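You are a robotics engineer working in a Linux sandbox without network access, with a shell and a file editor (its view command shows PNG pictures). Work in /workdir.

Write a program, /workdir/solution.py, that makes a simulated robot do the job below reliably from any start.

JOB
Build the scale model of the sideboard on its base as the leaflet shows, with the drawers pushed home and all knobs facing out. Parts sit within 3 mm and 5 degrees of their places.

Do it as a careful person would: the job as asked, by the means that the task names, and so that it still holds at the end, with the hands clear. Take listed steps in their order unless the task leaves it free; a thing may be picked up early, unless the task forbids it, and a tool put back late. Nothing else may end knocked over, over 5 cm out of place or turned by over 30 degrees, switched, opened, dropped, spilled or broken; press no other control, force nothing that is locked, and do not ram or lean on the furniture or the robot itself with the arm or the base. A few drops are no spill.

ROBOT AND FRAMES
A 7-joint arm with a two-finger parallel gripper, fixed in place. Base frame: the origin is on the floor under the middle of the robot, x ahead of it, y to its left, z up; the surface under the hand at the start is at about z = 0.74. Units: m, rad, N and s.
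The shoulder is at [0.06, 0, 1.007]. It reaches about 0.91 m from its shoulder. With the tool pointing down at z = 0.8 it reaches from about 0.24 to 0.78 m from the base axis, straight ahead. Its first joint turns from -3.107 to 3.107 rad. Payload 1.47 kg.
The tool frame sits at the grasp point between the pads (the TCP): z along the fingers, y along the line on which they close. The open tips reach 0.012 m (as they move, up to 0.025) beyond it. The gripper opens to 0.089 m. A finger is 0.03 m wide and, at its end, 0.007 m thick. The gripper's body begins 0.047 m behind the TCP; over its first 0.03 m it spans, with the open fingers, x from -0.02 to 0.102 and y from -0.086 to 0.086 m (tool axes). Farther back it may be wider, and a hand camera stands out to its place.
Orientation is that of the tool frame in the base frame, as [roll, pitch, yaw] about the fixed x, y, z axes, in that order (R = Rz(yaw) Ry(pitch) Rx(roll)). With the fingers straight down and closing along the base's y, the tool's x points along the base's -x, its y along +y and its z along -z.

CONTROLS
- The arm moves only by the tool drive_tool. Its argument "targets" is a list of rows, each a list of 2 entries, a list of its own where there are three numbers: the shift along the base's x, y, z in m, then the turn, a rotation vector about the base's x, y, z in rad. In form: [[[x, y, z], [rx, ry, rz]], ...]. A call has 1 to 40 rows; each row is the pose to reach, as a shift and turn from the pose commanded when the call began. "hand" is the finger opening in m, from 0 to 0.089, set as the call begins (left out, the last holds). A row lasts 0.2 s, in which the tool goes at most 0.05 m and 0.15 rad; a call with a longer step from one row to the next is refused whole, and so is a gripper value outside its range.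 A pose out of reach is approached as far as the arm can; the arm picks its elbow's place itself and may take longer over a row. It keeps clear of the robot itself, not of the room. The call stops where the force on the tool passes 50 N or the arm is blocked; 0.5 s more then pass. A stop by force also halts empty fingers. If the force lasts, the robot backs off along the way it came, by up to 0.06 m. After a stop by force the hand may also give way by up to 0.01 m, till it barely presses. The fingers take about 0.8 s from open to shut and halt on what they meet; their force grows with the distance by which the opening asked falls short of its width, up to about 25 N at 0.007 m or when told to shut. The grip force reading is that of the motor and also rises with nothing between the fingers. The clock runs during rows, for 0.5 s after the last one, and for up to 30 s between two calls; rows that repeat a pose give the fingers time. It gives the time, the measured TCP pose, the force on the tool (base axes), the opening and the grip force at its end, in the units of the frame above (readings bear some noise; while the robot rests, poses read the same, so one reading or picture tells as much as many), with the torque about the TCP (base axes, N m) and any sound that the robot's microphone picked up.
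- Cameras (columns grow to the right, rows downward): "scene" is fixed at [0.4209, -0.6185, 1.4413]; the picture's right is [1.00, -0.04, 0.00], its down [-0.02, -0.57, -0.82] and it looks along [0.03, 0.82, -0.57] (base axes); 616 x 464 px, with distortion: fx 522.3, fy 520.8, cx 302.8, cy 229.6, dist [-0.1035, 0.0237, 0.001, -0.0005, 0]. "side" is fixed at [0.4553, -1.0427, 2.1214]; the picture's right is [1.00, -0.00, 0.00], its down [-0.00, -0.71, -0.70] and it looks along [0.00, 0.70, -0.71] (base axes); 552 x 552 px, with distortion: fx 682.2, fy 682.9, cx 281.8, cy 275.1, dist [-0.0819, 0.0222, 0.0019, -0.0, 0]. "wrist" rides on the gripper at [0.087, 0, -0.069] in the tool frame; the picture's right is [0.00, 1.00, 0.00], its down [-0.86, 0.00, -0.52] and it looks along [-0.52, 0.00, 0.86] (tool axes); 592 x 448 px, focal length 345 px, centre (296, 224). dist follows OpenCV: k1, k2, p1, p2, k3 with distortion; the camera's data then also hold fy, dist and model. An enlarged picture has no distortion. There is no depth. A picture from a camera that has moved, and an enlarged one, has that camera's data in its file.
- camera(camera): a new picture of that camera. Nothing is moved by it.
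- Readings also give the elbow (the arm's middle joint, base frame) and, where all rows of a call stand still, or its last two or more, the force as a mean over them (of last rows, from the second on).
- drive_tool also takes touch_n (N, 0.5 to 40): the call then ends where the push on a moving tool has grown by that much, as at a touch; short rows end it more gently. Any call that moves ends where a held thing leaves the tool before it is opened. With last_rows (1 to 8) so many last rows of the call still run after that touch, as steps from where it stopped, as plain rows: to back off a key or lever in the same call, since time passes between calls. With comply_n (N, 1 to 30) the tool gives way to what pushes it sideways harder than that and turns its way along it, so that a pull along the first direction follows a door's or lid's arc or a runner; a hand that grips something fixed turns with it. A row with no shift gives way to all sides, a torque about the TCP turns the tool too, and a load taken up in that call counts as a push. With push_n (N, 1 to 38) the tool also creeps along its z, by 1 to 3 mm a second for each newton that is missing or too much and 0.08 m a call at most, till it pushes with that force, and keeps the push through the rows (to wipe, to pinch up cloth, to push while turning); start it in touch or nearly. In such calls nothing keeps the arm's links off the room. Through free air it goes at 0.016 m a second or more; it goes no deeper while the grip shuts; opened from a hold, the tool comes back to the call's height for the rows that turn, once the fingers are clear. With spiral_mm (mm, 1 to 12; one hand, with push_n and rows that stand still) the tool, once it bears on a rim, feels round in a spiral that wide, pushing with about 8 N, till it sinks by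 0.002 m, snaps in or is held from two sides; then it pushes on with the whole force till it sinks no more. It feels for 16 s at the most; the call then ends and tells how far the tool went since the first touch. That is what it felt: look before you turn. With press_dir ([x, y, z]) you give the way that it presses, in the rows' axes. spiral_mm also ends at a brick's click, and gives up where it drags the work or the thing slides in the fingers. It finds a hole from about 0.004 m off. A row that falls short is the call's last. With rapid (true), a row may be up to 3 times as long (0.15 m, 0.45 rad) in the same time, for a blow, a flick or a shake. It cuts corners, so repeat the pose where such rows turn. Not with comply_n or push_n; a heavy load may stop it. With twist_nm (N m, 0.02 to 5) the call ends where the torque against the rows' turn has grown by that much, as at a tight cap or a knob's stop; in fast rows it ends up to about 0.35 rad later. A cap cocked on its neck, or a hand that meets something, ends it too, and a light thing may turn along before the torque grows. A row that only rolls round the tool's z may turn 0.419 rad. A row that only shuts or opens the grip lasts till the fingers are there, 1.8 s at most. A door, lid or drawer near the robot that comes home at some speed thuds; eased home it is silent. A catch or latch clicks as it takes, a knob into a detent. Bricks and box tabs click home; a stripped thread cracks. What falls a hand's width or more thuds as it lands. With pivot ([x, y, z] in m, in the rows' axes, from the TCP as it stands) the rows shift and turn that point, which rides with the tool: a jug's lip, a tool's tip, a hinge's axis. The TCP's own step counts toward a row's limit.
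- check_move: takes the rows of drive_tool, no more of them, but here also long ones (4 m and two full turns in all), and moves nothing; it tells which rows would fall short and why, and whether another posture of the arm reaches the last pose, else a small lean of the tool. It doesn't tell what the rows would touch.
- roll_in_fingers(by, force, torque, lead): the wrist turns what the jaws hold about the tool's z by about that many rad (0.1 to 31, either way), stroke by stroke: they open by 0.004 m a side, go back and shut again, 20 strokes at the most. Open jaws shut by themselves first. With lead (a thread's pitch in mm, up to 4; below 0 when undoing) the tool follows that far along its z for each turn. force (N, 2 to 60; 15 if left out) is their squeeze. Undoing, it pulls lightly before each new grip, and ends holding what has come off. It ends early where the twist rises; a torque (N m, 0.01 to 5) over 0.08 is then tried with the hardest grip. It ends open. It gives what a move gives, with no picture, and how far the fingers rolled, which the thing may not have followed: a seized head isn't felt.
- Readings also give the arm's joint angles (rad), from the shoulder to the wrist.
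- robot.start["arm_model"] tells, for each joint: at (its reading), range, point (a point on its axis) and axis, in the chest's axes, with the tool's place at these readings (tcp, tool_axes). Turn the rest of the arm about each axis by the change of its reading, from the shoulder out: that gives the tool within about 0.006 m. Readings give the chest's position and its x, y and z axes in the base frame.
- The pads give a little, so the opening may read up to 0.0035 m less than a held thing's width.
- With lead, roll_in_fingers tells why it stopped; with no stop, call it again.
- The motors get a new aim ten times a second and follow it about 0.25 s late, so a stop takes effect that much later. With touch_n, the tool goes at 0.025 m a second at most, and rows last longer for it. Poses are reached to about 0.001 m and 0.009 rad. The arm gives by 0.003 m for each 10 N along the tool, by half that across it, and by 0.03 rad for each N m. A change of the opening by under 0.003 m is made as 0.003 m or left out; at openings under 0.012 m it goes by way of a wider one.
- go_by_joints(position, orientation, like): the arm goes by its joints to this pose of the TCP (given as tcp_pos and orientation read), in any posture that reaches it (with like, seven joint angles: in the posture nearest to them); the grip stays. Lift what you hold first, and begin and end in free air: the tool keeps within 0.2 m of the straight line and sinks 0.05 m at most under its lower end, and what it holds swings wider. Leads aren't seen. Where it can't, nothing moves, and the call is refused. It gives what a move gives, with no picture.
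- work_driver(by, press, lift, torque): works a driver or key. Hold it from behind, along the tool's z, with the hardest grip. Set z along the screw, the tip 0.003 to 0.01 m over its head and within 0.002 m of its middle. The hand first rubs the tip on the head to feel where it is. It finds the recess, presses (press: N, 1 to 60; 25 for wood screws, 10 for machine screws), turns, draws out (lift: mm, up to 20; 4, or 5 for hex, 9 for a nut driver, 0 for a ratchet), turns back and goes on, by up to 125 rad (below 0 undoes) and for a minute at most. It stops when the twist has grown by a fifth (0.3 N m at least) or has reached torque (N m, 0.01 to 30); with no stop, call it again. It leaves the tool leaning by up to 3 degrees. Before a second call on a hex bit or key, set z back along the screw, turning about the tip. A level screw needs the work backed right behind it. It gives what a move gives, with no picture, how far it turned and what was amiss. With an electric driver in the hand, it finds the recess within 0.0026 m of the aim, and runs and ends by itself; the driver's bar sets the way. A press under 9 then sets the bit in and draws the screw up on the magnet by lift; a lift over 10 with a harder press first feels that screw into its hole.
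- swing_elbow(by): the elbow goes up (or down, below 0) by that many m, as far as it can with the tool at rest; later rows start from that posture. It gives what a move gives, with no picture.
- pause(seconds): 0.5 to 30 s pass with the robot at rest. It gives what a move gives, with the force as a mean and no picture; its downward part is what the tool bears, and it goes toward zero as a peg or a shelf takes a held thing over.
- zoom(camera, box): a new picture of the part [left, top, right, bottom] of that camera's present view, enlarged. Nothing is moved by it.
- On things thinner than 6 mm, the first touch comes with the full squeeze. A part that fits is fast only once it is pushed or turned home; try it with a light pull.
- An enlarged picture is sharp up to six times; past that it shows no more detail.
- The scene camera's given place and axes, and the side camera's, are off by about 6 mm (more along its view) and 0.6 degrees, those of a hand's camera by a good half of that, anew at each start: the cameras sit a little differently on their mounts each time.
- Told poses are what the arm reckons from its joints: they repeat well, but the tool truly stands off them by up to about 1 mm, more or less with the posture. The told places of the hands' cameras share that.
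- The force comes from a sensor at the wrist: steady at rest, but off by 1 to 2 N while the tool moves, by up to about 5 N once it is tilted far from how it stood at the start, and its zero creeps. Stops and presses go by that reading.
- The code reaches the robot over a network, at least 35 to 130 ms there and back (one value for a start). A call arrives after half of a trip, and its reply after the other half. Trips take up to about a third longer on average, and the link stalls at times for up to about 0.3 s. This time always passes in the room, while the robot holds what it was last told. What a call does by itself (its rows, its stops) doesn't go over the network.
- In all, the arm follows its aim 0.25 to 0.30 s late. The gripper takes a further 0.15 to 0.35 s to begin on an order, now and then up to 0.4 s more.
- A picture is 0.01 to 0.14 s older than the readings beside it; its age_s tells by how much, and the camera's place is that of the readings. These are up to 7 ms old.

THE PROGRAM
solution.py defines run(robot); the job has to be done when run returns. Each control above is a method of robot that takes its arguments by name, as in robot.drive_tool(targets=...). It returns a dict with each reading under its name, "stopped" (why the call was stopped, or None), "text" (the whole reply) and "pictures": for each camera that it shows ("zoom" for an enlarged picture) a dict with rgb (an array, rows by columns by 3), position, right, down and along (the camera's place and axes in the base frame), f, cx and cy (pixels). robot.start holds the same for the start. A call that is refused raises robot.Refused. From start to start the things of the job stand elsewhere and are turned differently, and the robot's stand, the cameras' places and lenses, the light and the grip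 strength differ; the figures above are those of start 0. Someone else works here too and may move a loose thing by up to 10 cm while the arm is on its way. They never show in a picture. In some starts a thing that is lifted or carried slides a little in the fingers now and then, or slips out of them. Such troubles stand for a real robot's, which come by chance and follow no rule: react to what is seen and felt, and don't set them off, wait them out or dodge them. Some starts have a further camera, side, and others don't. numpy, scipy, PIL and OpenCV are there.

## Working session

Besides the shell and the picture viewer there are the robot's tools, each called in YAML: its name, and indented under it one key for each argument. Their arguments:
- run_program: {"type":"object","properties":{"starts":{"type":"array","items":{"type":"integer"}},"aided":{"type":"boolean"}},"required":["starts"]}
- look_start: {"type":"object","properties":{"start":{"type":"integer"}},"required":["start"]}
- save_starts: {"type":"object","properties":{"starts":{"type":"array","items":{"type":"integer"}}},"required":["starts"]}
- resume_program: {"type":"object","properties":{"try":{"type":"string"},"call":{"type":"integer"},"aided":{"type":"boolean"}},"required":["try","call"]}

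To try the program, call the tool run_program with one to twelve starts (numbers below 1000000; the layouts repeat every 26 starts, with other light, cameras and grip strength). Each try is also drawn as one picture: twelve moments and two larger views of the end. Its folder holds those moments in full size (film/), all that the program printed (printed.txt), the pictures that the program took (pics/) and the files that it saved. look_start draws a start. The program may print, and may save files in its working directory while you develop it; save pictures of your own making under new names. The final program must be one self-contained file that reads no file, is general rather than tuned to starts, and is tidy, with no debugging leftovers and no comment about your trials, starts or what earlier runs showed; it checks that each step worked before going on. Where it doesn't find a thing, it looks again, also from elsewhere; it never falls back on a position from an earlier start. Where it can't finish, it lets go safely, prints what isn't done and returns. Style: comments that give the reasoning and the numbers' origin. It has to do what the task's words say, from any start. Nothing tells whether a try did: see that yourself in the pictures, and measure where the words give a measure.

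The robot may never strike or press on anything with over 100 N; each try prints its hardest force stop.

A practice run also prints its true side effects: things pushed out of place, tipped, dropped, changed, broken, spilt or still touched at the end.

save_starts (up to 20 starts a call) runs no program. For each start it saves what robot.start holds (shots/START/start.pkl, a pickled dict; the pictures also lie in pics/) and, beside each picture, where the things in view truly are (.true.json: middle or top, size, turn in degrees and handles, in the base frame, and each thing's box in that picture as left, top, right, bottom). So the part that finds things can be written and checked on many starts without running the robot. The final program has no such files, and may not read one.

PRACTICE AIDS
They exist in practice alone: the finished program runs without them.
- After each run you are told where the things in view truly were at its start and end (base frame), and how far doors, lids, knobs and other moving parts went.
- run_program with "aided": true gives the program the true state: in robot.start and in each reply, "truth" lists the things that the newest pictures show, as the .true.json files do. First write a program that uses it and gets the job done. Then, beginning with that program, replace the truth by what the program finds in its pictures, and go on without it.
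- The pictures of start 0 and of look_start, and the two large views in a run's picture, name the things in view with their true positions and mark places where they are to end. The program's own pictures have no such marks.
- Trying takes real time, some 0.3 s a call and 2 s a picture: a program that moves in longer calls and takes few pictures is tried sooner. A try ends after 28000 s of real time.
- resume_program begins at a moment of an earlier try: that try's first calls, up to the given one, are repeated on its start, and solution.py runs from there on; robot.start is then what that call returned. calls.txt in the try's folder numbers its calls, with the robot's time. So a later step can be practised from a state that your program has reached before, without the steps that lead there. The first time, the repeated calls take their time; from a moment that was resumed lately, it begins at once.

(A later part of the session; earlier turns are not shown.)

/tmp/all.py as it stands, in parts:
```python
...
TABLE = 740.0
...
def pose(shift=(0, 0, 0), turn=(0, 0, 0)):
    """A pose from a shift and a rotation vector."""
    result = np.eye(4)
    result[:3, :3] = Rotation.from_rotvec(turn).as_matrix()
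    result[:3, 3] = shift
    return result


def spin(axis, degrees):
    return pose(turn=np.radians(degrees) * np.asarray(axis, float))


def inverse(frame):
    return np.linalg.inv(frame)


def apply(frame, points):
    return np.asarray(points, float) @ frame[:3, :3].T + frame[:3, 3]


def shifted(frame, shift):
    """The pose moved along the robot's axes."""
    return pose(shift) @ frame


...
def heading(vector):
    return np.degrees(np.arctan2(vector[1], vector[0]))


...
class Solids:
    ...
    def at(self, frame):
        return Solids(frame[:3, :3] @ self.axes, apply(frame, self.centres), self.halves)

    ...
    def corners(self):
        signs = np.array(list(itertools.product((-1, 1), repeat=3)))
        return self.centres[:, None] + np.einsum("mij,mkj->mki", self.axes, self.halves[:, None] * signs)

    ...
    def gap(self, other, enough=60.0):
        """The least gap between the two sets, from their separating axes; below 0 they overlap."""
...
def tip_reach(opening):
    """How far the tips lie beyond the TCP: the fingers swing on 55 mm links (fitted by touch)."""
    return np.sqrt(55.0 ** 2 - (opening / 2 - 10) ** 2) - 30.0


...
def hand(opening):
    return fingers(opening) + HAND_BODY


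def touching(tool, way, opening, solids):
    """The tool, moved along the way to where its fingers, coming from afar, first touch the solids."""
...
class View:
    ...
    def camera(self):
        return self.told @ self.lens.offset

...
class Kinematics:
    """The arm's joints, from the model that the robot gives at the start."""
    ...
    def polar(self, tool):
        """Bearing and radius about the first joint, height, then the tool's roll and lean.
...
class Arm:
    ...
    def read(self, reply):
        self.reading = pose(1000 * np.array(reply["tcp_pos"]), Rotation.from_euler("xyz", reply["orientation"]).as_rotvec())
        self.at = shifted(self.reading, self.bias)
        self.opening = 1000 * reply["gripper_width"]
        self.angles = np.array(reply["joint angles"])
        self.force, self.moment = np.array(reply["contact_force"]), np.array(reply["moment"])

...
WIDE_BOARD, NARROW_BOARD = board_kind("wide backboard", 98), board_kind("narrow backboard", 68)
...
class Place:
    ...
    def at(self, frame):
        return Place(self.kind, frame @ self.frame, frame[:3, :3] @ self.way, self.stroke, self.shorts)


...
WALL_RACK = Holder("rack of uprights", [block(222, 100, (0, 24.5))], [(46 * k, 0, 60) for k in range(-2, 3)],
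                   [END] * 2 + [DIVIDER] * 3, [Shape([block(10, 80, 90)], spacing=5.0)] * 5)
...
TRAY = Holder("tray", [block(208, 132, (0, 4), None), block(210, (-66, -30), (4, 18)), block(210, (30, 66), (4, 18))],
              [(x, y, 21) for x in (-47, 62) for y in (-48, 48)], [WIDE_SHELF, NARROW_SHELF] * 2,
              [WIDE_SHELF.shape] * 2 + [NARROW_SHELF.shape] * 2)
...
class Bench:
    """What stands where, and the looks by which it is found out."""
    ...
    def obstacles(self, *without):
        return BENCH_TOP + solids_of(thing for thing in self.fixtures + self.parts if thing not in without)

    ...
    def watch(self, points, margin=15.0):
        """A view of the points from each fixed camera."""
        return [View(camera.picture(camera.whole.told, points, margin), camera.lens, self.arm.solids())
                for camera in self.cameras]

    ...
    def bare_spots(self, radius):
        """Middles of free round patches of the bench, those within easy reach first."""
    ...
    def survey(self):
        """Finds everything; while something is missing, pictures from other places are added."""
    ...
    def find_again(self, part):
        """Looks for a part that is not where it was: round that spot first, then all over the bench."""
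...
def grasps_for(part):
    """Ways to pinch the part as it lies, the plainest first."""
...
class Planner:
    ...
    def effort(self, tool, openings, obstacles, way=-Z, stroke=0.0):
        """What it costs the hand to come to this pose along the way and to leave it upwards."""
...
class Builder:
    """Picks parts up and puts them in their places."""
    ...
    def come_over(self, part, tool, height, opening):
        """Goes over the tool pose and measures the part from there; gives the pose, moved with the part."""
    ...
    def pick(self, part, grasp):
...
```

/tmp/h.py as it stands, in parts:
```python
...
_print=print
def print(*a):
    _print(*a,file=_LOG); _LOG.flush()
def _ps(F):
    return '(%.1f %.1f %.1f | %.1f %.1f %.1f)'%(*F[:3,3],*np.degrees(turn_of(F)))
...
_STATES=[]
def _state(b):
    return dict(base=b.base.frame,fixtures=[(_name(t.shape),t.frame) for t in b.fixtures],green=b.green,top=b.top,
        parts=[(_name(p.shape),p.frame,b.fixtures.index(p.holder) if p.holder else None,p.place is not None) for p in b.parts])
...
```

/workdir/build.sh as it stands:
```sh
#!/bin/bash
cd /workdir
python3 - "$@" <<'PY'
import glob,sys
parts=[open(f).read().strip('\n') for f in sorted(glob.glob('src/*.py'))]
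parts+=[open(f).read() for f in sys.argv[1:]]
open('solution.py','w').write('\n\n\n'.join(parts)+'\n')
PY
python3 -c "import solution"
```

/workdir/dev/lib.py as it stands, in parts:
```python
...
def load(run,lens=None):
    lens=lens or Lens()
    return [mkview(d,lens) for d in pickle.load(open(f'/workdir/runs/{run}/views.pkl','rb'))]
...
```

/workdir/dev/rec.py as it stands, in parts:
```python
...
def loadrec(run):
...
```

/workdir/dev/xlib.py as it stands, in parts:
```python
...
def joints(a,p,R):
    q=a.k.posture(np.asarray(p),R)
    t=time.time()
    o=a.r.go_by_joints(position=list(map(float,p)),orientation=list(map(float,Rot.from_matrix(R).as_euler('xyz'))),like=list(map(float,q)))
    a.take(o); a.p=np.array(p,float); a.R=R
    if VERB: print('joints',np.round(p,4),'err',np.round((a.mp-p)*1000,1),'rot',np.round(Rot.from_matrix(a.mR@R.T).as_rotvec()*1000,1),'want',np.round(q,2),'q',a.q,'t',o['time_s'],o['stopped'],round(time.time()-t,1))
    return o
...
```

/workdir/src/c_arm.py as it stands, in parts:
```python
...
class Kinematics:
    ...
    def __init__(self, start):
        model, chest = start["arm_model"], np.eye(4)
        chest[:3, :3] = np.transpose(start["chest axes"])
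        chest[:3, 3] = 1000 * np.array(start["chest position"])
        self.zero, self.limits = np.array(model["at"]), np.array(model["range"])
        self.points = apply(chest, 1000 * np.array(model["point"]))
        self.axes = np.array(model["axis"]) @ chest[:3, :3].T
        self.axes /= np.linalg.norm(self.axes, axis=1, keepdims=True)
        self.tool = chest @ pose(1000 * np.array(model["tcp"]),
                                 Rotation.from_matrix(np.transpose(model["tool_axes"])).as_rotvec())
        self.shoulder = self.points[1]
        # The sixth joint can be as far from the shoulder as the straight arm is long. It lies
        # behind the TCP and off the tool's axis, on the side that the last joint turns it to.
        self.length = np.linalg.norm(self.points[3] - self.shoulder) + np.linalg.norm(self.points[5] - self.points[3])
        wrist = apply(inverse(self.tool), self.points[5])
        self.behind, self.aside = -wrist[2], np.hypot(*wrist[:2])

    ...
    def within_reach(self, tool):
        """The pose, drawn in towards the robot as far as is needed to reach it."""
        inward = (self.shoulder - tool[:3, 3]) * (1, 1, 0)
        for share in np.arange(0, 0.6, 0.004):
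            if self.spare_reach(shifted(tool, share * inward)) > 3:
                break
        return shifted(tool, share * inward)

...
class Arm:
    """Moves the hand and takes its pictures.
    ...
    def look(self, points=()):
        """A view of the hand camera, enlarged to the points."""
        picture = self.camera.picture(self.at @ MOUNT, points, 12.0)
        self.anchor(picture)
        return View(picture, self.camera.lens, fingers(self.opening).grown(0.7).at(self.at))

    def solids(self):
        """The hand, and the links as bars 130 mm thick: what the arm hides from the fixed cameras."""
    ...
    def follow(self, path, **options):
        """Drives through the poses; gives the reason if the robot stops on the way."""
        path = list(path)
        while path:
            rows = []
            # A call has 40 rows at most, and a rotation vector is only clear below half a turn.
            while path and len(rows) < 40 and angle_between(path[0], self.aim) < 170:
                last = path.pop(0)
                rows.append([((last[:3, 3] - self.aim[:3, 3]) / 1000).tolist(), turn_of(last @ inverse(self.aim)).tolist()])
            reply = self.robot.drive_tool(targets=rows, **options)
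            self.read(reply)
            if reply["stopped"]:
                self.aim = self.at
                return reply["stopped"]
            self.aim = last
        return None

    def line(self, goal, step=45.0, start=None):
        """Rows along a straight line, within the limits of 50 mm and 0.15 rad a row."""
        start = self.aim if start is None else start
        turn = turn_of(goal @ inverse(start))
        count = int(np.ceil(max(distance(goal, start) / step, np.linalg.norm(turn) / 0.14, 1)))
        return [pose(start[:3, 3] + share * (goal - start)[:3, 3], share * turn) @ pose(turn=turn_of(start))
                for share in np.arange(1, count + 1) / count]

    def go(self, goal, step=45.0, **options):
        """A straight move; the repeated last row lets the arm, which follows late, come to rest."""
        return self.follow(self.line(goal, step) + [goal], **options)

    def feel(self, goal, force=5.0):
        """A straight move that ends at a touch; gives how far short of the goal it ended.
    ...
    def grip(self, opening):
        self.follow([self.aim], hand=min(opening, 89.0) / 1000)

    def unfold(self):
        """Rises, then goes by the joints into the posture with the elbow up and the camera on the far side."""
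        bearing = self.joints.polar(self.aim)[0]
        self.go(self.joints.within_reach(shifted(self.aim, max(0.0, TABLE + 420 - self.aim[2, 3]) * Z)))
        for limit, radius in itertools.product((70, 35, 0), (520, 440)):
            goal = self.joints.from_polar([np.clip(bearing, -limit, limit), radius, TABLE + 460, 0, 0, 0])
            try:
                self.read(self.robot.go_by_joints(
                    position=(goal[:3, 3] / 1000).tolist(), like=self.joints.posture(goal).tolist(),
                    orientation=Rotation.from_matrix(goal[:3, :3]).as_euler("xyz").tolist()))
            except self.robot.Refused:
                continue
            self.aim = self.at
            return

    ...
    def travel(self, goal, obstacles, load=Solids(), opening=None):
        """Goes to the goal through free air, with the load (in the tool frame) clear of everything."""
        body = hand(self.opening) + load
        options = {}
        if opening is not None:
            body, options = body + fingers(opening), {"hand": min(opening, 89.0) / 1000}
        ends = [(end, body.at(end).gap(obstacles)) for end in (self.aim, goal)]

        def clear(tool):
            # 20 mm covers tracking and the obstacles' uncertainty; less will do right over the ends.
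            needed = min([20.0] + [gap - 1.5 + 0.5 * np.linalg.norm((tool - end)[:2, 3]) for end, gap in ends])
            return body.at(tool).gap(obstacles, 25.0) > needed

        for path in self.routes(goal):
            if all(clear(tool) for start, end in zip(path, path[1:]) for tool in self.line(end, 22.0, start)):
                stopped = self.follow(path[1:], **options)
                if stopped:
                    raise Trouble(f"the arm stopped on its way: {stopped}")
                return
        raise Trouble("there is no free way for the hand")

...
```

View /workdir/v/a.png

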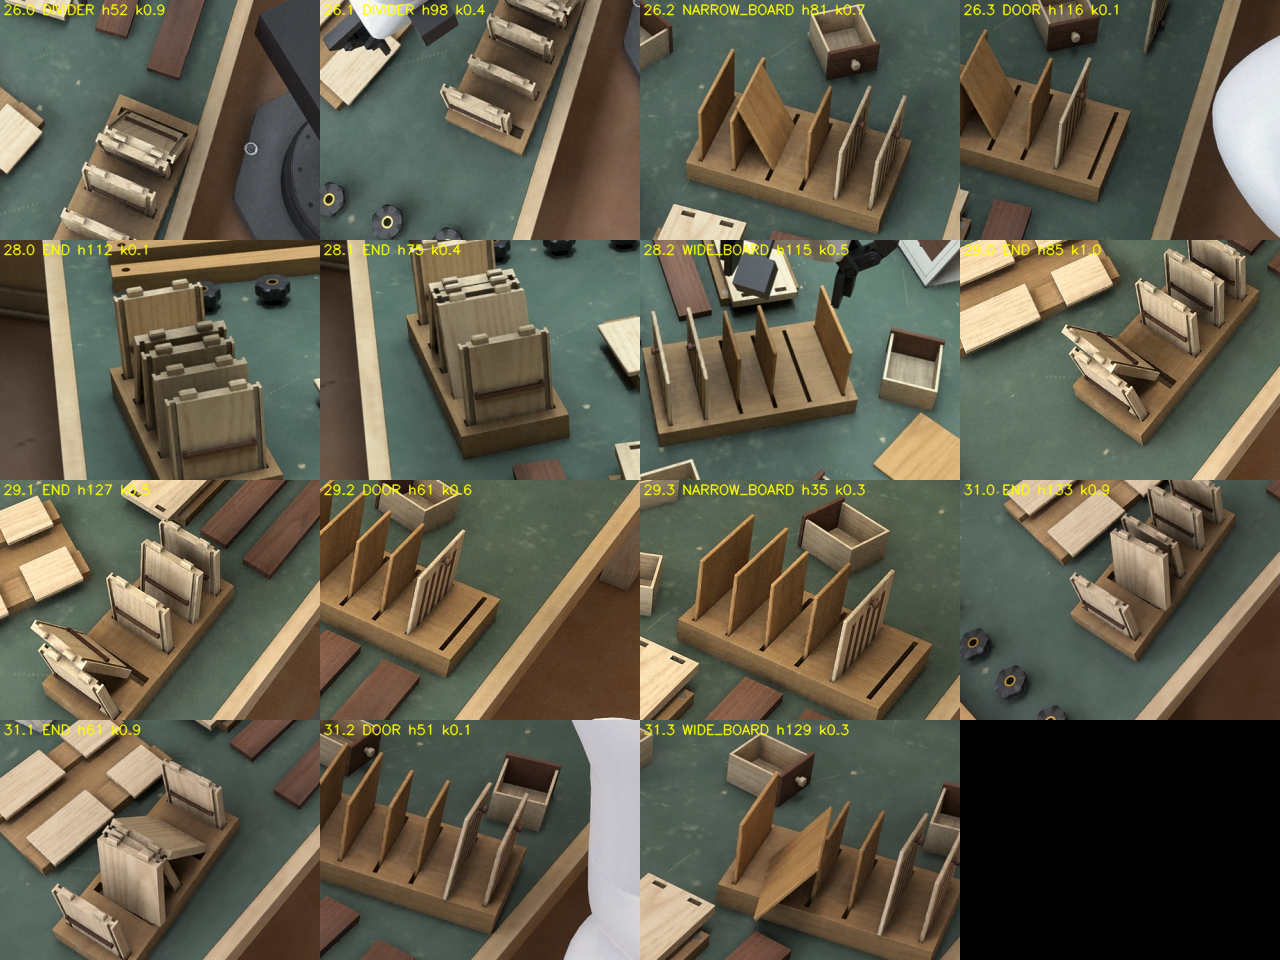

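```bash
cd /workdir && python3 - <<'E'
from dev.rec import *
for run,key in (('014_start28','did not come up'),('014_start31','did not close'),('014_start31','not where')):
    L=open(f'runs/{run}/log.txt').read().split('\n')
    i=[k for k,l in enumerate(L) if key in l][0]
    print('\n'.join(l[:200] for l in L[i-4:i+1]))
    V,rec,R=loadrec(run)
    n=int([l for l in L[:i] if l.startswith('pick')][-1].split()[2])
    for c in R['calls'][n:n+8]:
        print('   ',c[0],c[1],len(c[2].get('targets',[])),c[3].get('time_s'),c[3].get('tcp_pos'),c[3].get('gripper_width'),c[3].get('grip_force'),(c[3].get('stopped') or '')[:60])
E
```

```text
    #11 come_over locate END pics [36] score 0.92 shown 141 d=(0.1 0.6 0.0 | 0.1 -0.2 0.1)
pick call 88 t=197 cpu=60: door at (574.7 33.8 792.4 | 0.3 -0.1 -45.0) cost 0.00 tool [  6. 501. 845. -51.   0.  -0.]
    #12 come_over locate DOOR pics [43] score 0.88 shown 97 d=(-0.2 -0.2 -0.0 | -0.3 -0.0 0.0)
      call 94 t=209 drive_tool stopped: stopped in row 3: the held thing left the tool; the commanded pose is now the measured one F=[-0.4, -0.1, -0.1] w=0.0
Trouble the door did not come up
    89 drive_tool 19 202.2 [0.5583, 0.0487, 0.8963] 0.0155 0.0 
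    90 zoom 0 None None None None 
    91 drive_tool 2 203.4 [0.559, 0.0493, 0.8656] 0.0155 0.1 
    92 drive_tool 13 206.6 [0.5589, 0.0494, 0.8446] 0.0155 0.0 
    93 drive_tool 1 208.1 [0.5589, 0.0493, 0.8446] 0.004 25.7 
    94 drive_tool 3 209.4 [0.5587, 0.0492, 0.8645] 0.0 22.5 stopped in row 3: the held thing left the tool; the commande
    95 drive_tool 1 210.7 [0.5587, 0.0491, 0.8644] 0.0147 0.1 
    96 drive_tool 3 211.9 [0.5582, 0.0488, 0.9445] 0.0147 0.2 
pick call 128 t=269 cpu=63: wide shelf at (480.1 397.9 760.9 | -0.1 0.8 -92.6) cost 0.40 tool [ 43. 579. 778.  44.  -5.   6.]
      call 130 t=277 text: out of reach, approached as far as the arm can: row 7 (row 7: joint 1 at its end (1 is at the shoulder); short by 0.032 m and 0.122 rad)
    #14 come_over locate WIDE_SHELF pics [57] score 0.92 shown 41 d=(-0.2 0.1 0.0 | 0.0 -0.0 -0.1)
      call 132 t=279 text: out of reach, approached as far as the arm can: row 5 (row 5: joint 1 at its end (1 is at the shoulder); short by 0.018 m and 0.017 rad)
Trouble the fingers did not close on the wide shelf
    129 drive_tool 23 275.1 [0.5724, 0.2086, 0.9967] 0.068 0.1 
    130 drive_tool 14 277.1 [0.4953, 0.3708, 0.9957] 0.068 0.0 
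    131 zoom 0 None None None None 
    132 drive_tool 6 278.9 [0.483, 0.399, 0.8168] 0.068 0.1 
    133 drive_tool 13 282.1 [0.4836, 0.399, 0.7982] 0.068 0.1 
    134 drive_tool 1 283.9 [0.4837, 0.399, 0.7983] 0.0 18.6 
    135 drive_tool 1 285.3 [0.4837, 0.399, 0.7983] 0.0148 0.1 
    136 drive_tool 3 286.3 [0.484, 0.3983, 0.8404] 0.0148 0.0 
    #16 come_over locate DRAWER pics [65] score 1.00 shown 107 d=(0.6 -0.5 0.3 | 0.3 0.1 -0.0)
      call 166 t=340 text: heard: thud
pick call 177 t=360 cpu=65: drawer at (693.9 -344.0 760.6 | -0.1 0.1 175.0) cost 0.00 tool [-26. 709. 794.  21.  -0.  -0.]
    #17 come_over locate DRAWER pics [72] score 0.09 shown 95 d=(6.4 6.4 0.0 | -0.0 0.0 3.7)
Trouble the drawer is not where it was
    178 drive_tool 24 365.6 [0.6955, -0.3116, 0.844] 0.0168 0.1 
    179 zoom 0 None None None None 
    180 drive_tool 1 366.9 [0.6955, -0.3116, 0.8441] 0.0316 0.0 
    181 drive_tool 3 368.4 [0.6924, -0.3097, 0.924] 0.0316 0.0 
```

```bash
cd /workdir && python3 - <<'E'
from dev.rec import *
V,rec,R=loadrec('014_start31')
K=Kinematics(R['start'])
last=None
for c in R['calls'][:140]:
    if 'joint angles' in c[3]:
        q=np.array(c[3]['joint angles'])
        T=pose(1000*np.array(c[3]['tcp_pos']),Rotation.from_euler('xyz',c[3]['orientation']).as_rotvec())
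        if last is None or abs(q[2]-last[2])>0.15: print(c[0],len(c[2].get('targets',[])),q.round(2),K.polar(T).round())
        last=q
E
```

```text
1 5 [ 1.48 -0.58 -1.03  1.64 -0.51  1.8  -2.73] [  -3.  409. 1164. -177.    0.   -0.]
2 0 [-0.02  0.32 -0.04  0.94  0.01  1.88 -0.  ] [  -3.  520. 1200.   -0.    0.    0.]
3 25 [-0.84 -0.1  -0.69  1.57 -0.09  1.1   0.05] [ -90.  560. 1234.    0.    0.  -31.]
5 12 [-0.56 -0.08 -0.41  1.57 -0.04  1.1   0.02] [ -57.  560. 1235.    0.    0.  -31.]
7 10 [-0.28 -0.07 -0.13  1.56 -0.02  1.1   0.01] [ -24.  560. 1234.   -0.   -0.  -31.]
9 10 [ 0.   -0.08  0.15  1.57  0.01  1.1  -0.01] [   9.  559. 1234.   -0.   -0.  -31.]
11 10 [ 0.28 -0.07  0.43  1.56  0.04  1.11 -0.03] [  42.  561. 1234.    0.   -0.  -31.]
13 12 [ 0.55 -0.09  0.71  1.56  0.08  1.11 -0.04] [  75.  560. 1234.   -0.   -0.  -31.]
15 10 [ 0.74 -0.14  1.03  1.56  0.18  1.12 -0.12] [ 108.  561. 1234.    0.    0.  -31.]
17 35 [-0.03 -0.67  0.03  2.74  0.04  0.52 -0.03] [  -0.  390. 1002.   -0.    0.  -31.]
25 16 [-0.38 -0.98 -0.61  2.88 -0.86  0.72  0.6 ] [-55. 346. 967.  -0.   0. -31.]
29 15 [ 0.58 -0.86 -1.28  2.39 -0.6   0.74 -0.52] [-38. 458. 968.  48.  23. -21.]
33 26 [ 2.7  -0.88 -1.9   1.88 -0.63  0.63 -0.57] [ 41. 616. 895.  48.  23. -21.]
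41 12 [ 2.48 -0.72 -1.48  2.16 -0.46  0.72 -0.62] [ 56. 525. 975.  48.  23. -21.]
43 15 [ 1.61 -0.5  -0.72  2.58 -0.7   0.47  0.51] [ 52. 447. 976.  -0.   0. -31.]
49 29 [ 3.05 -0.69 -1.81  1.84 -0.74  1.25 -1.79] [ 56. 522. 908. 132.  -2.   2.]
55 4 [ 3.01 -0.71 -1.6   1.66 -0.73  1.52 -1.79] [  56.  520. 1004.  132.   -2.    2.]
59 28 [ 1.85 -0.53 -0.81  2.46 -0.72  0.61  0.53] [  56.  467. 1010.   -0.   -0.  -31.]
61 21 [ 1.67  0.15 -0.56  1.79  0.09  1.22 -1.47] [ 66. 514. 997.  80.   0.   0.]
63 14 [ 1.58  0.52 -0.82  1.41  0.39  1.37 -0.23] [ 56. 590. 997.   0.   0.  -0.]
65 15 [ 1.96  0.4  -1.33  1.78  0.4   1.28  1.13] [ 47. 515. 997. -81.  -0.  -0.]
69 12 [ 2.58  0.03 -1.77  2.23  0.08  0.89  0.62] [ 47. 452. 908. -39.   2.  -1.]
78 3 [ 2.7   0.34 -2.05  2.03  0.38  1.26  0.46] [  47.  447. 1022.  -44.    3.   -3.]
79 14 [ 3.06  0.76 -2.38  2.5   0.8   0.88 -0.49] [  47.  417. 1022.   -6.    0.  -27.]
81 21 [ 2.67  0.34 -1.82  2.01  0.36  1.24 -1.68] [ 58. 457. 998.  80.   0.  -0.]
83 17 [ 1.92  0.66 -1.46  1.67  0.67  1.43 -0.44] [ 47. 533. 996.  -0.   0.   0.]
85 17 [ 2.03  0.91 -1.86  1.95  0.86  1.55  0.74] [ 37. 459. 997. -80.  -0.  -0.]
89 23 [ 1.13  0.48 -2.04  2.44  0.52  0.99  0.12] [-49. 379. 900. -30.   0.  -0.]
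95 3 [ 1.15  0.52 -2.09  2.41  0.52  1.06  0.1 ] [-49. 380. 920. -30.   0.  -0.]
98 4 [ 1.2   0.61 -2.27  2.23  0.47  1.34  0.1 ] [-4.900e+01  3.790e+02  1.019e+03 -3.000e+01  0.000e+00 -1.000e+00]
99 12 [ 1.6   0.95 -2.55  2.74  0.78  0.82 -0.57] [ -51.  364. 1009.   -0.   -0.  -31.]
103 17 [ 1.37 -0.04 -2.23  1.92 -0.04  1.19  0.03] [-50. 483. 997.   0.   0.   0.]
109 15 [ 1.45 -0.11 -2.1   2.18 -0.12  0.91  0.8 ] [-38. 462. 899. -41.  -0.   0.]
119 14 [ 1.84  0.63 -2.53  2.59  0.65  0.61 -0.47] [ -38.  426. 1009.   -0.   -0.  -31.]
121 21 [ 1.87  0.02 -2.36  1.97  0.02  1.19 -1.4 ] [-28. 471. 998.  80.   0.   0.]
123 17 [ 1.99 -0.28 -2.57  1.64 -0.16  1.26  0.11] [-38. 548. 997.  -0.   0.  -0.]
129 23 [ 2.72 -0.61 -1.98  1.47 -0.6   1.52  0.12] [ 22. 553. 997.  15.  -4.   5.]
130 14 [ 3.06 -0.98 -1.6   1.31 -1.01  1.81 -0.16] [ 40. 572. 996.  40.  -5.   5.]
```

```bash
cd /workdir && python3 - <<'E'
from dev.rec import *
for run,rng in (('013_start4',range(355,370)),('013_start4',range(408,438))):
    V,rec,R=loadrec(run)
    B=R['states'][-1]['base']
    for c in R['calls']:
        if c[0] in rng and 'tcp_pos' in c[3]:
            T=inverse(B)@pose(1000*np.array(c[3]['tcp_pos']),Rotation.from_euler('xyz',c[3]['orientation']).as_rotvec())
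            print(c[0],len(c[2]['targets']),{k:v for k,v in c[2].items() if k!='targets'},T[:3,3].round(1),T[:3,2].round(2),(B[:3,:3].T@c[3]['contact_force']).round(1),c[3]['gripper_width'],'S' if c[3]['stopped'] else '')
    print()
E
grep -A40 "fill call 397" runs/013_start4/log.txt | grep -vE "look_round" | cut -c1-150 | head -24
```

```text
358 2 {} [ -35.7 -112.2   54.9] [-0.  0. -1.] [ 0.  -0.3 -1. ] 0.0048 
359 23 {'touch_n': 5.0} [-36.1 -49.1  55.6] [-0.  0. -1.] [-0.1 -0.4 -1. ] 0.0048 
360 1 {'hand': np.float64(0.012)} [-36.1 -49.1  55.6] [-0. -0. -1.] [ 0.  -0.4 -0.9] 0.012 
361 3 {} [-35.5 -48.2  73.6] [-0.  0. -1.] [ 0.  -0.3 -0.5] 0.012 
362 1 {'hand': 0.012} [-35.6 -48.3  73.4] [-0. -0. -1.] [-0.2 -0.5 -0.6] 0.012 
363 2 {} [-35.5 -79.9  73.7] [-0.  0. -1.] [ 0.1 -0.6 -0.6] 0.012 
364 3 {} [-35.4 -79.2  46.2] [-0. -0. -1.] [-0.4 -0.5 -0.9] 0.012 
365 14 {'touch_n': 6.0} [-36.1 -57.8  46.5] [-0. -0. -1.] [-0.5 -2.9 -1.1] 0.012 
366 3 {} [-35.6 -79.7  45.8] [-0. -0. -1.] [-0.1 -0.3 -0.6] 0.012 
367 2 {'hand': 0.05} [-35.8 -79.4  76.7] [-0. -0. -1.] [-0.3 -0.6 -0.7] 0.05 

409 2 {} [-541.6  -82.    10.3] [ 0.22  0.22 -0.95] [ 0.1 -0.4 -0.6] 0.058 
413 2 {} [-541.4  -80.6   10. ] [ 0.22  0.23 -0.95] [ 0.4 -0.5 -0.6] 0.058 
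414 8 {'touch_n': 5.0} [-541.7  -80.5    4.2] [ 0.22  0.23 -0.95] [ 0.4 -0.4  0. ] 0.058 S
415 1 {'hand': np.float64(0.065)} [-541.7  -80.5    4.2] [ 0.22  0.23 -0.95] [-0.1 -0.4 -0.5] 0.0648 
416 4 {} [-541.1  -80.5   36.3] [ 0.22  0.23 -0.95] [-0.1  0.  -0.5] 0.0648 
417 19 {'hand': np.float64(0.017)} [-507.1  -46.1   68.1] [-0.01  0.   -1.  ] [-0.2 -0.2 -0.3] 0.0168 
419 2 {} [-507.6  -46.1   38.4] [-0. -0. -1.] [-0.1 -0.3 -0.4] 0.0168 
420 13 {'touch_n': 5.0} [-508.   -46.1   21.2] [-0. -0. -1.] [ 0.1 -0.  -0.2] 0.0168 
421 1 {'hand': 0.0} [-508.1  -46.2   21.3] [-0.   -0.01 -1.  ] [-0.  -0.3 -0.3] 0.0048 
422 3 {} [-508.   -45.8   41.4] [-0. -0. -1.] [-0.1 -0.5 -0.9] 0.0048 
423 29 {} [ -36.9 -135.3  102.4] [ 0. -0. -1.] [-0.3 -0.1 -0.8] 0.0048 
427 2 {} [ -36.4 -113.5  102.2] [-0.    0.01 -1.  ] [ 0.1 -0.2 -0.9] 0.0048 
431 2 {} [ -36.2 -113.5  102.3] [-0.    0.01 -1.  ] [-0.3 -0.4 -0.7] 0.0048 
432 26 {'touch_n': 5.0} [-36.2 -35.7 102.4] [-0. -0. -1.] [ 0.1 -2.1 -1. ] 0.0048 S
433 1 {'hand': np.float64(0.012)} [-36.3 -35.2 102.8] [-0. -0. -1.] [ 0.1 -0.4 -0.7] 0.012 
434 3 {} [-36.1 -35.2 121.3] [-0. -0. -1.] [ 0.1 -0.4 -1. ] 0.012 
435 2 {'hand': 0.05} [-35.7 -35.3 150.5] [-0. -0. -1.] [ 0.1 -0.4 -0.5] 0.05 

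fill call 397 t=604 cpu=91: ===== drawer lens (1.2 2.8 -1.4 | 0.3 0.1 -0.1)
pick call 397 t=604 cpu=93: drawer at (841.2 -47.8 760.5 | -0.0 -0.0 55.0) cost 1.40 tool [ -3. 770. 776. -32. -10. -15.]
    #235 come_over locate DRAWER pics [179] score 0.99 shown 89 d=(-0.3 -0.2 0.3 | 0.4 0.0 0.0)
put call 404 t=624 cpu=93: (-530.0 -70.0 -11.7 | -0.0 -0.0 135.0) w=58.0 q=[ 0.   1.1 -0.   0.8 -0.2  0.9  0.7]
    #239 look_in_hand refine DRAWER pics [180, 181, 182] score 0.81 shown 190 d=(-0.1 -0.3 -0.7 | -0.1 0.1 -0.1)
    #240 look_in_hand locate DRAWER pics [180, 181, 182] score 0.90 shown 191 d=(-0.2 -0.8 -0.4 | 0.1 0.0 -0.2)
    #244 look_in_hand refine DRAWER pics [183, 184, 185] score 0.93 shown 193 d=(-0.2 -0.0 0.1 | -0.1 0.0 0.1)
    #245 look_in_hand locate DRAWER pics [183, 184, 185] score 0.93 shown 193 d=(-0.2 -0.0 0.1 | -0.1 0.0 0.1)
      call 414 t=638 drive_tool stopped: stopped in row 8: the force on the tool changed by as much as was asked; the commanded pose now lies on the r
  left 0.6 short 0.0
pick call 416 t=641 cpu=94: drawer at (95.9 562.1 760.5 | 0.0 0.0 90.0) cost 0.00 tool [ 83. 566. 793.   7.  -0.  -0.]
    #246 come_over locate DRAWER pics [186] score 0.99 shown 105 d=(1.1 0.1 0.4 | 0.4 0.1 0.2)
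put call 422 t=652 cpu=94: (-36.0 -3.0 68.5 | -0.0 0.0 0.0) w=4.8 q=[ 0.9  0.6  0.6  1.8 -0.4  0.9  0.1]
    #250 look_in_hand refine DRAWER pics [187, 188, 189] score 0.91 shown 235 d=(-0.1 0.2 -0.1 | 0.0 -0.1 -0.0)
    #251 look_in_hand locate DRAWER pics [187, 188, 189] score 0.91 shown 235 d=(-0.1 0.2 -0.1 | 0.0 -0.1 -0.0)
    #255 look_in_hand refine DRAWER pics [190, 191, 192] score 0.98 shown 236 d=(0.1 -0.2 0.2 | 0.0 -0.0 -0.1)
    #256 look_in_hand locate DRAWER pics [190, 191, 192] score 0.98 shown 236 d=(0.1 -0.2 0.2 | 0.0 -0.0 -0.1)
      call 432 t=669 drive_tool stopped: stopped in row 26: the force on the tool changed by as much as was asked; the commanded pose now lies on the 
  left -0.7 short 0
    #260 check locate DRAWER pics [193, 194, 195] score 0.95 shown 184 d=(-0.0 -0.3 0.1 | 0.5 0.3 0.0)
  seated: [-0.  -0.3  0.1] 0.6 0.95
fill call 438 t=673 cpu=97: ===== door lens (1.2 2.8 -1.4 | 0.3 0.1 -0.1)
pick call 438 t=673 cpu=97: door at (622.8 -77.8 792.7 | 0.2 -0.1 -41.5) cost 0.00 tool [ -7. 549. 846. -35.   0.  -0.]
    #261 come_over locate DOOR pics [196] score 0.93 shown 97 d=(-0.3 -0.3 -0.0 | -0.4 -0.0 -0.1)
```

```bash
cd /workdir && python3 - <<'E'
import re
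p='src/c_arm.py'; s=open(p).read()
s=s.replace('''            if reply["stopped"]:
                self.aim = self.at
                return reply["stopped"]
''','''            if reply["stopped"] or "out of reach" in reply["text"]:
                self.aim = self.at
                return reply["stopped"] or "out of reach"
''')
s=s.replace('''    def unfold(self):''','''    def raise_elbow(self):
        """Left to itself the elbow wanders, until the first joint is at its end; the third joint shows how far."""
        if abs(self.angles[2]) > 0.4:
            self.read(self.robot.swing_elbow(by=0.4))
        if abs(self.angles[2]) > 1.2:
            self.unfold()

    def unfold(self):''')
s=s.replace('''        body = hand(self.opening) + load
        options = {}
''','''        if not len(load.centres):
            self.raise_elbow()
        body = hand(self.opening) + load
        options = {}
''')
open(p,'w').write(s)
E
python3 -c "
import json,glob
for g in glob.glob('/workdir/shots/0/pics/*side.true.json'):
    print({o['name']:o['size'] for o in json.load(open(g))['things']})"
cat > dev/exp.py <<'E'
def _run(robot):
    arm = Arm(robot); bench = Bench(arm); arm.unfold(); bench.survey(); b = Builder(arm, bench)
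    _STATES.append(_state(bench))
    # does a holder give way?
    for t in bench.fixtures:
        if t.shape in (TRAY.shape,WALL_RACK.shape):
            way=t.frame[:3,0]*(-1 if t.shape is TRAY.shape else 1)
            if t.shape is WALL_RACK.shape and np.linalg.norm(t.frame[:3,3]-100*way-bench.base.frame[:3,3])<np.linalg.norm(t.frame[:3,3]+100*way-bench.base.frame[:3,3]): way=-way
            tool=pose(t.frame[:3,3]+(30 if t.shape is TRAY.shape else 38)*Z+(48*t.frame[:3,1]))@spin(Z,heading(t.frame[:3,0]))@spin(X,180)
            if abs(arm.joints.polar(tool)[3])>100: tool=tool@spin(Z,180)
            if t.shape is WALL_RACK.shape: continue
            tool=touching(tool,way,0.0,t.solids())
            st=shifted(tool,-8*way)
            if hand(0).at(st).gap(bench.obstacles())<1: _print('no room'); continue
            arm.travel(shifted(st,40*Z),bench.obstacles(),opening=0.0); arm.go(st,10)
            left=arm.feel(shifted(tool,8*way),10.0)
            _print('holder push left %.1f F %s'%(left,arm.force)); arm.go(st); arm.go(shifted(st,50*Z))
    part=[p for p in bench.parts if p.kind is WIDE_BOARD][0]
    spot=next(bench.bare_spots(85))
    obs=bench.obstacles(part)
    g=min(grasps_for(part),key=lambda g:g.cost+b.planner.effort(part.frame@g.tool,(g.width,g.opening),obs))
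    b.pick(part,g)
    goal=pose(spot+(TABLE+1)*Z)@spin(Z,heading(spot)-90)@pose((0,-40,0))@spin(X,-25)@pose((0,0,45.5))
    goal=min((goal,goal@spin(Z,180)),key=lambda f:abs(arm.joints.polar(f@g.tool)[3]))
    if part.frame[2,2]<0: goal=goal@spin(X,180)
    arm.travel(shifted(goal@g.tool,30*Z),obs,part.shape.solids.at(b.held)); arm.go(goal@g.tool,10); arm.grip(60); arm.go(shifted(arm.aim,60*Z)); b.part=None
    WIDE_BOARD.lying=[spin(X,90)]
    part.frame=pose(spot+TABLE*Z); 
    bench.find_again(part); _print('flat',_ps(part.frame))
    def tool_for():
        y=part.frame[:3,2]
        t=min((pose(part.frame[:3,3])@spin(Z,heading(y)+a)@spin(X,180) for a in (90,-90)),key=lambda t:abs(arm.joints.polar(t)[3]))
        t[2,3]=TABLE+0.5+tip_reach(89)
        return t
    def report(w): _print(w,'z %.1f F %s w %.1f'%(arm.at[2,3]-TABLE-tip_reach(89),arm.force,arm.opening))
    def test():
        arm.grip(0); w=arm.opening; arm.go(shifted(arm.aim,8*Z),4); _print('closed %.1f lifted %.1f'%(w,arm.opening)); robot.camera(camera='wrist'); arm.feel(shifted(arm.aim,-8*Z)); arm.grip(89); arm.go(shifted(arm.aim,30*Z)); 
    tool=b.come_over(part,tool_for(),50,89.0)
    arm.go(shifted(tool,8*Z)); arm.look(apply(part.frame,[(0,0,45)])); arm.look(apply(part.frame,[(0,0,-45)]))
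    arm.feel(tool,10.0); report('straight'); arm.follow([tool]*2); report(' on'); test()
    tool=b.come_over(part,tool_for(),50,89.0)
    P=tool@pose((0,44.5,tip_reach(89)))
    def rolled(a,dy): return P@pose((0,dy,0))@spin(X,a)@inverse(P)@tool
    arm.go(shifted(rolled(4,3),10*Z)); arm.feel(rolled(4,3)); report('down'); arm.go(rolled(4,-1.0),1.0)
    arm.follow([rolled(a,-1.0) for a in np.linspace(4,-0.5,10)]+[rolled(-0.5,-1.0)],touch_n=12); report('rolled'); arm.look(apply(part.frame,[(0,0,45),(0,0,-45)])); test()
E
cat dev/hook.py dev/exp.py > /tmp/h.py && ./build.sh /tmp/h.py
```

```text
{'model end': [0.014, 0.08, 0.104], 'model divider': [0.018, 0.08, 0.104], 'wide model shelf': [0.091, 0.056, 0.006], 'wide model backboard': [0.098, 0.004, 0.089], 'narrow model shelf': [0.061, 0.056, 0.006], 'narrow model backboard': [0.068, 0.004, 0.089], 'model drawer': [0.061, 0.082, 0.041]}
```

run_program:
  starts: [31]

```text
start 31: the program ran to its end; ended at 207 s after 94 calls; force stops 1, the hardest at 50 N; side effects: none; picture: runs/015_start31/film.png
truly, at the start (base frame, m): model end middle [0.352, 0.428, 0.8], turned -82.0 degrees; model divider middle [0.346, 0.473, 0.8], turned -82.0 degrees; model divider middle [0.359, 0.382, 0.8], turned -82.0 degrees; model divider middle [0.371, 0.291, 0.8], turned -82.0 degrees; model end middle [0.365, 0.336, 0.8], turned 98.0 degrees; wide model shelf middle [0.48, 0.398, 0.761], turned -93.0 degrees; wide model backboard middle [0.425, -0.283, 0.793], turned -79.0 degrees; narrow model shelf middle [0.475, 0.29, 0.761], turned -93.0 degrees; narrow model backboard middle [0.351, -0.298, 0.793], turned -79.0 degrees; narrow model shelf middle [0.571, 0.285, 0.761], turned -93.0 degrees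; narrow model backboard middle [0.388, -0.291, 0.793], turned -79.0 degrees; wide model shelf middle [0.575, 0.394, 0.761], turned -93.0 degrees; wide model backboard middle [0.463, -0.276, 0.793], turned -79.0 degrees; model drawer middle [0.53, -0.424, 0.76], turned -94.0 degrees; model drawer middle [0.694, -0.338, 0.76], turned 175.0 degrees; model drawer middle [0.324, -0.47, 0.76], turned 15.0 degrees
truly, at the end (base frame, m): model end middle [0.352, 0.428, 0.8], turned -82.0 degrees; model divider middle [0.346, 0.473, 0.8], turned -82.0 degrees; model divider middle [0.359, 0.382, 0.8], turned -82.0 degrees; model divider middle [0.371, 0.291, 0.8], turned -82.0 degrees; model end middle [0.365, 0.336, 0.8], turned 98.0 degrees; wide model shelf middle [0.478, 0.405, 0.761], turned -91.0 degrees; wide model backboard middle [0.603, -0.28, 0.742], turned -116.0 degrees; narrow model shelf middle [0.475, 0.296, 0.761], turned -91.0 degrees; narrow model backboard middle [0.351, -0.298, 0.793], turned -79.0 degrees; narrow model shelf middle [0.571, 0.294, 0.761], turned -91.0 degrees; narrow model backboard middle [0.388, -0.291, 0.793], turned -79.0 degrees; wide model shelf middle [0.574, 0.403, 0.761], turned -91.0 degrees; wide model backboard middle [0.463, -0.276, 0.793], turned -79.0 degrees; model drawer middle [0.53, -0.424, 0.76], turned -94.0 degrees; model drawer middle [0.694, -0.338, 0.76], turned 175.0 degrees; model drawer middle [0.324, -0.47, 0.76], turned 15.0 degrees
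holder push left 0.0 F [ 0.1 -0.5 -0.3]
flat (560.7 -258.4 741.5 | 55.0 -87.9 -87.9)
straight z 0.0 F [0.1 0.1 0.2] w 88.8
 on z 0.0 F [0.  0.1 0.2] w 88.8
closed 0.0 lifted 0.0
Traceback (most recent call last):
  File "solution.py", line 1619, in run
    try: _run(_R[0])
         ~~~~^^^^^^^
  File "solution.py", line 1665, in _run
    tool=b.come_over(part,tool_for(),50,89.0)
  File "solution.py", line 1385, in come_over
    raise Trouble(f"the {part.kind.name} is not where it was")
<run_path>.Trouble: the wide backboard is not where it was

end t=207 cpu=59
```

```bash
cd /workdir && tail -22 runs/015_start31/log.txt | cut -c1-220 | head -14; python3 - <<'E'
from dev.rec import *
V,rec,R=loadrec('015_start31')
for c in R['calls']:
    if c[1]=='swing_elbow': print(c[0],R['calls'][c[0]-2][3].get('joint angles') or R['calls'][c[0]-3][3].get('joint angles'),c[3]['joint angles'],c[3]['time_s'],c[3]['text'].split('\n')[-1][:80])
print(len(V),len(rec))
E
python3 -m dev.rec 015_start31 30 31 r11 33 34 35
```

```text
    #4 calibrate refine BASE pics [11, 12, 13] score 0.98 shown 1232 d=(-0.1 -0.0 -0.0 | 0.0 0.0 0.0)
    #5 take_stock refine BOARD_RACK pics [14, 15, 16] score 0.90 shown 502 d=(0.4 0.0 -0.1 | 0.1 0.0 0.1)
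    #6 take_stock refine TRAY pics [19, 20, 21] score 0.97 shown 612 d=(-0.2 -0.5 -0.5 | 0.1 0.1 -0.0)
    #7 take_stock refine WALL_RACK pics [24, 25, 26] score 0.68 shown 415 d=(-0.2 -0.2 0.1 | 0.1 -0.0 0.1)
    #8 settle locate guide pics [17, 22, 27] score 0.85 shown 5735 d=(14.0 -10.8 1.5 | -0.1 -0.5 -0.4)
    #9 settle locate guide pics [18, 23, 28] score 0.93 shown 5291 d=(2.1 -6.7 -6.9 | -0.3 0.0 0.1)
pick call 61 t=151 cpu=58: wide backboard at (425.7 -284.0 792.4 | 0.1 -0.0 -78.6) cost 0.00 tool [-38. 463. 845. -41.   0.  -0.]
    #10 come_over locate WIDE_BOARD pics [29] score 0.96 shown 44 d=(-0.4 -0.1 0.1 | -0.0 0.0 0.0)
find_again call 71 t=173 cpu=58: wide backboard at (565.3 -260.5 740.0 | 0.0 0.0 0.0)
    #11 come_over locate WIDE_BOARD pics [32] score 0.99 shown 49 d=(-0.9 -0.3 0.3 | 0.1 -0.2 0.6)
      call 86 t=198 drive_tool stopped: stopped in row 1: the force on the tool passed its limit at 50 N (the readings are from after the stop); the commanded pose is now the measured one F=[0.1, 0.0, -0.3] w=0.0
    #12 come_over locate WIDE_BOARD pics [35] score 0.29 shown 49 d=(1.1 -0.0 -7.8 | -0.0 0.5 0.0)
Traceback (most recent call last):
  File "solution.py", line 1619, in run
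5 [-0.838, -0.096, -0.688, 1.569, -0.086, 1.101, 0.045] [-0.838, -0.096, -0.686, 1.569, -0.086, 1.101, 0.045] 12.1 chest axes: [[1.0, 0.0, 0.0], [0.0, 1.0, 0.0], [0.0, 0.0, 1.0]]
8 [-0.559, -0.08, -0.405, 1.571, -0.054, 1.101, 0.031] [-0.559, -0.08, -0.405, 1.571, -0.054, 1.101, 0.031] 15.7 chest axes: [[1.0, 0.0, 0.0], [0.0, 1.0, 0.0], [0.0, 0.0, 1.0]]
15 [0.278, -0.075, 0.429, 1.562, 0.047, 1.103, -0.026] [0.278, -0.075, 0.429, 1.562, 0.047, 1.103, -0.026] 24.6 chest axes: [[1.0, 0.0, 0.0], [0.0, 1.0, 0.0], [0.0, 0.0, 1.0]]
18 [0.553, -0.091, 0.707, 1.559, 0.084, 1.11, -0.054] [0.553, -0.091, 0.707, 1.559, 0.084, 1.11, -0.056] 28.2 chest axes: [[1.0, 0.0, 0.0], [0.0, 1.0, 0.0], [0.0, 0.0, 1.0]]
21 [0.731, -0.15, 1.042, 1.562, 0.19, 1.115, -0.117] [0.731, -0.15, 1.042, 1.562, 0.19, 1.115, -0.117] 45.2 chest axes: [[1.0, 0.0, 0.0], [0.0, 1.0, 0.0], [0.0, 0.0, 1.0]]
32 [-0.379, -0.977, -0.609, 2.871, -0.857, 0.728, 0.607] [-0.379, -0.977, -0.609, 2.871, -0.857, 0.728, 0.607] 99.1 chest axes: [[1.0, 0.0, 0.0], [0.0, 1.0, 0.0], [0.0, 0.0, 1.0]]
35 [-0.159, -0.733, -0.644, 2.761, -0.806, 0.562, 0.571] [-0.358, -0.665, -0.456, 2.786, -0.572, 0.475, 0.403] 101.9 chest axes: [[1.0, 0.0, 0.0], [0.0, 1.0, 0.0], [0.0, 0.0, 1.0]]
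40 None [0.035, -0.328, -0.817, 2.417, 0.339, 0.654, -1.21] 108.8 chest axes: [[1.0, 0.0, 0.0], [0.0, 1.0, 0.0], [0.0, 0.0, 1.0]]
72 [-0.166, 0.935, -0.625, 0.955, 0.396, 1.805, 1.332] [-0.211, 0.915, -0.522, 0.953, 0.326, 1.791, 1.365] 174.3 chest axes: [[1.0, 0.0, 0.0], [0.0, 1.0, 0.0], [0.0, 0.0, 1.0]]
75 [0.108, -0.304, -0.447, 2.327, -0.262, 0.56, 0.192] [0.108, -0.302, -0.447, 2.325, -0.262, 0.56, 0.192] 181.5 chest axes: [[1.0, 0.0, 0.0], [0.0, 1.0, 0.0], [0.0, 0.0, 1.0]]
78 [0.047, -0.08, -0.616, 2.119, -0.082, 0.546, 0.056] [0.047, -0.08, -0.616, 2.121, -0.084, 0.546, 0.058] 185.7 chest axes: [[1.0, 0.0, 0.0], [0.0, 1.0, 0.0], [0.0, 0.0, 1.0]]
92 [0.002, 0.6, -0.541, 1.827, 0.412, 0.803, 1.281] [-0.129, 0.564, -0.387, 1.834, 0.288, 0.777, 1.361] 205.2 stops so far: 1, the hardest at 50 N
36 13
```

View /workdir/v/a.png

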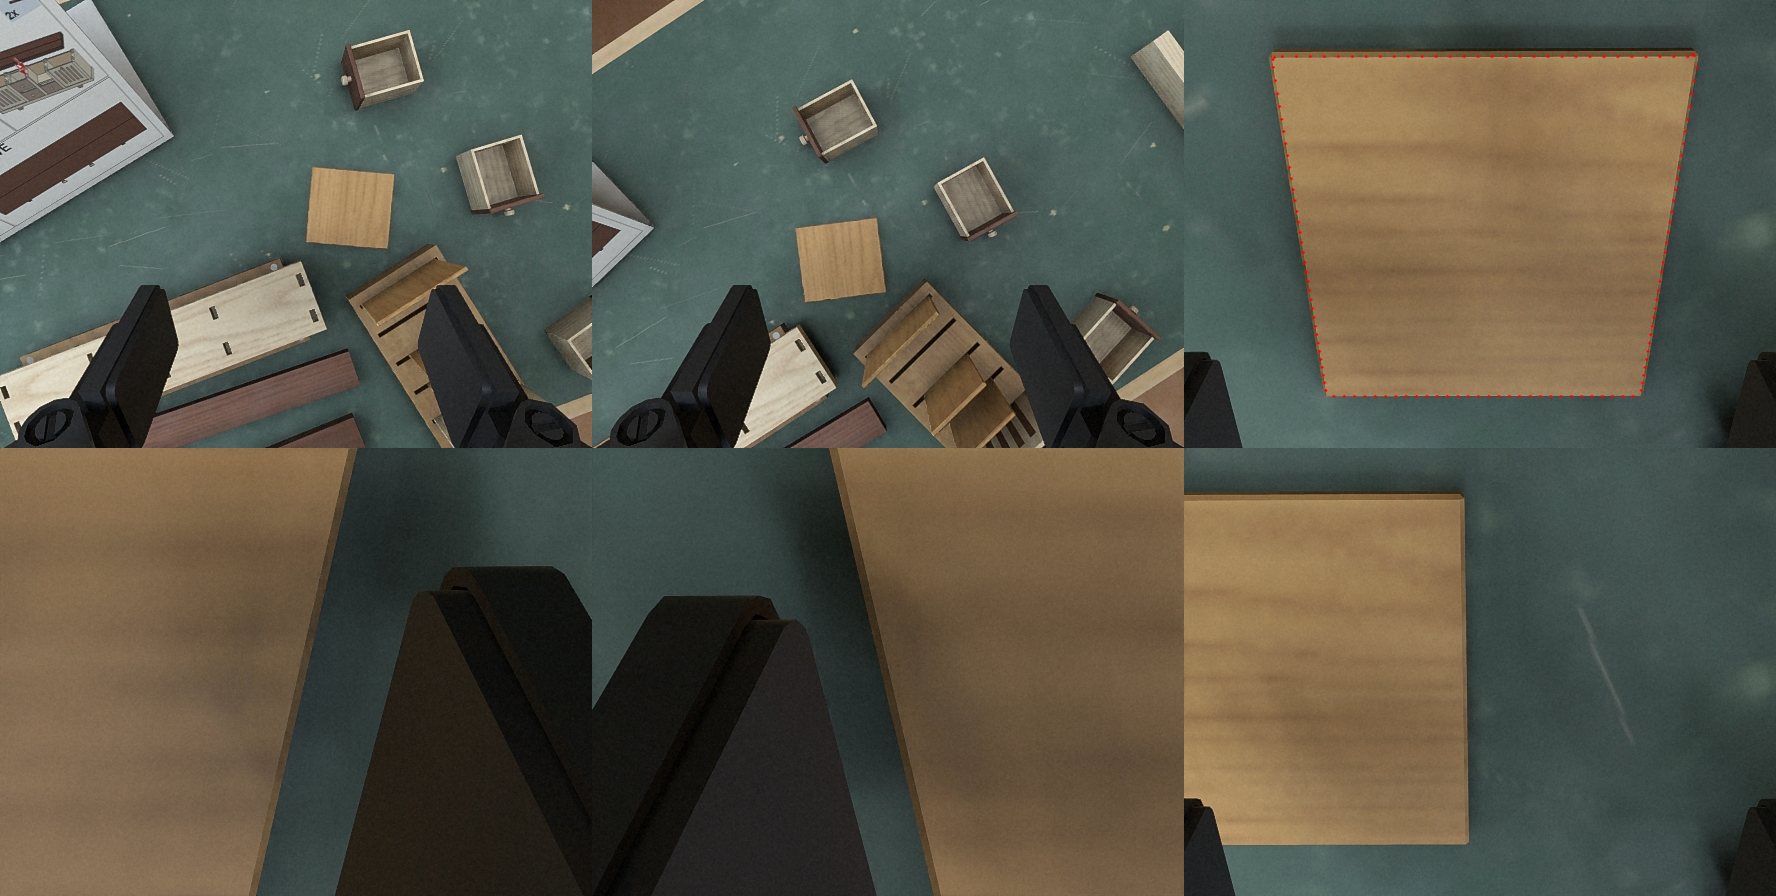

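```bash
cd /workdir && python3 - <<'E'
p='src/c_arm.py'; s=open(p).read()
a=s.index('    def raise_elbow'); b=s.index('        for limit, radius in itertools.product((70')
s=s[:a]+'''    def unfold(self):
        """Rises, then goes by the joints into the posture with the elbow up and the camera on the far side."""
        bearing, path = self.joints.polar(self.aim)[0], [self.aim]
        for rise in np.arange(40, TABLE + 460 - self.aim[2, 3], 40):
            path += self.line(self.joints.within_reach(shifted(self.aim, rise * Z)), 48.0, path[-1])
        self.follow(path)
'''+s[b:]
s=s.replace('''        if not len(load.centres):
            self.raise_elbow()
''','''        # The elbow wanders, as the third joint shows, until the first joint would be at its end.
        if abs(self.angles[2]) > 0.7 and not len(load.centres):
            self.unfold()
''')
open(p,'w').write(s)
p='dev/exp.py'; s=open(p).read()
a=s.index('    # does a holder'); b=s.index('    part=[p for p in bench.parts if p.kind is WIDE')
s=s[:a]+s[b:]
a=s.index('    def test():')
s=s[:a]+'''    def test():
        bench.watch(part.solids().corners(),5)
        arm.grip(84); w=arm.opening; report(' 84'); arm.grip(80); report(' 80'); bench.watch(part.solids().corners(),5); arm.go(shifted(arm.aim,12*Z),4); report(' lifted'); bench.watch(part.solids().corners(),5); arm.feel(shifted(arm.aim,-12*Z)); arm.grip(89); arm.go(shifted(arm.aim,30*Z)); 
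    for dy in (0,1.0):
        tool=b.come_over(part,tool_for(),50,89.0)@pose((0,dy,0))
        arm.go(shifted(tool,8*Z))
        arm.feel(shifted(tool,-6*Z),4.0); report('straight'); arm.follow([shifted(arm.aim,-1.5*Z)]*2); report(' on');  arm.follow([shifted(arm.aim,-1.5*Z)]*2); report(' on'); arm.follow([shifted(arm.aim,3*Z)]*2); report(' back'); test()
        bench.find_again(part); _print('flat',_ps(part.frame))
'''
open(p,'w').write(s)
E
cat dev/hook.py dev/exp.py > /tmp/h.py && ./build.sh /tmp/h.py
```

```text
(no output)
```

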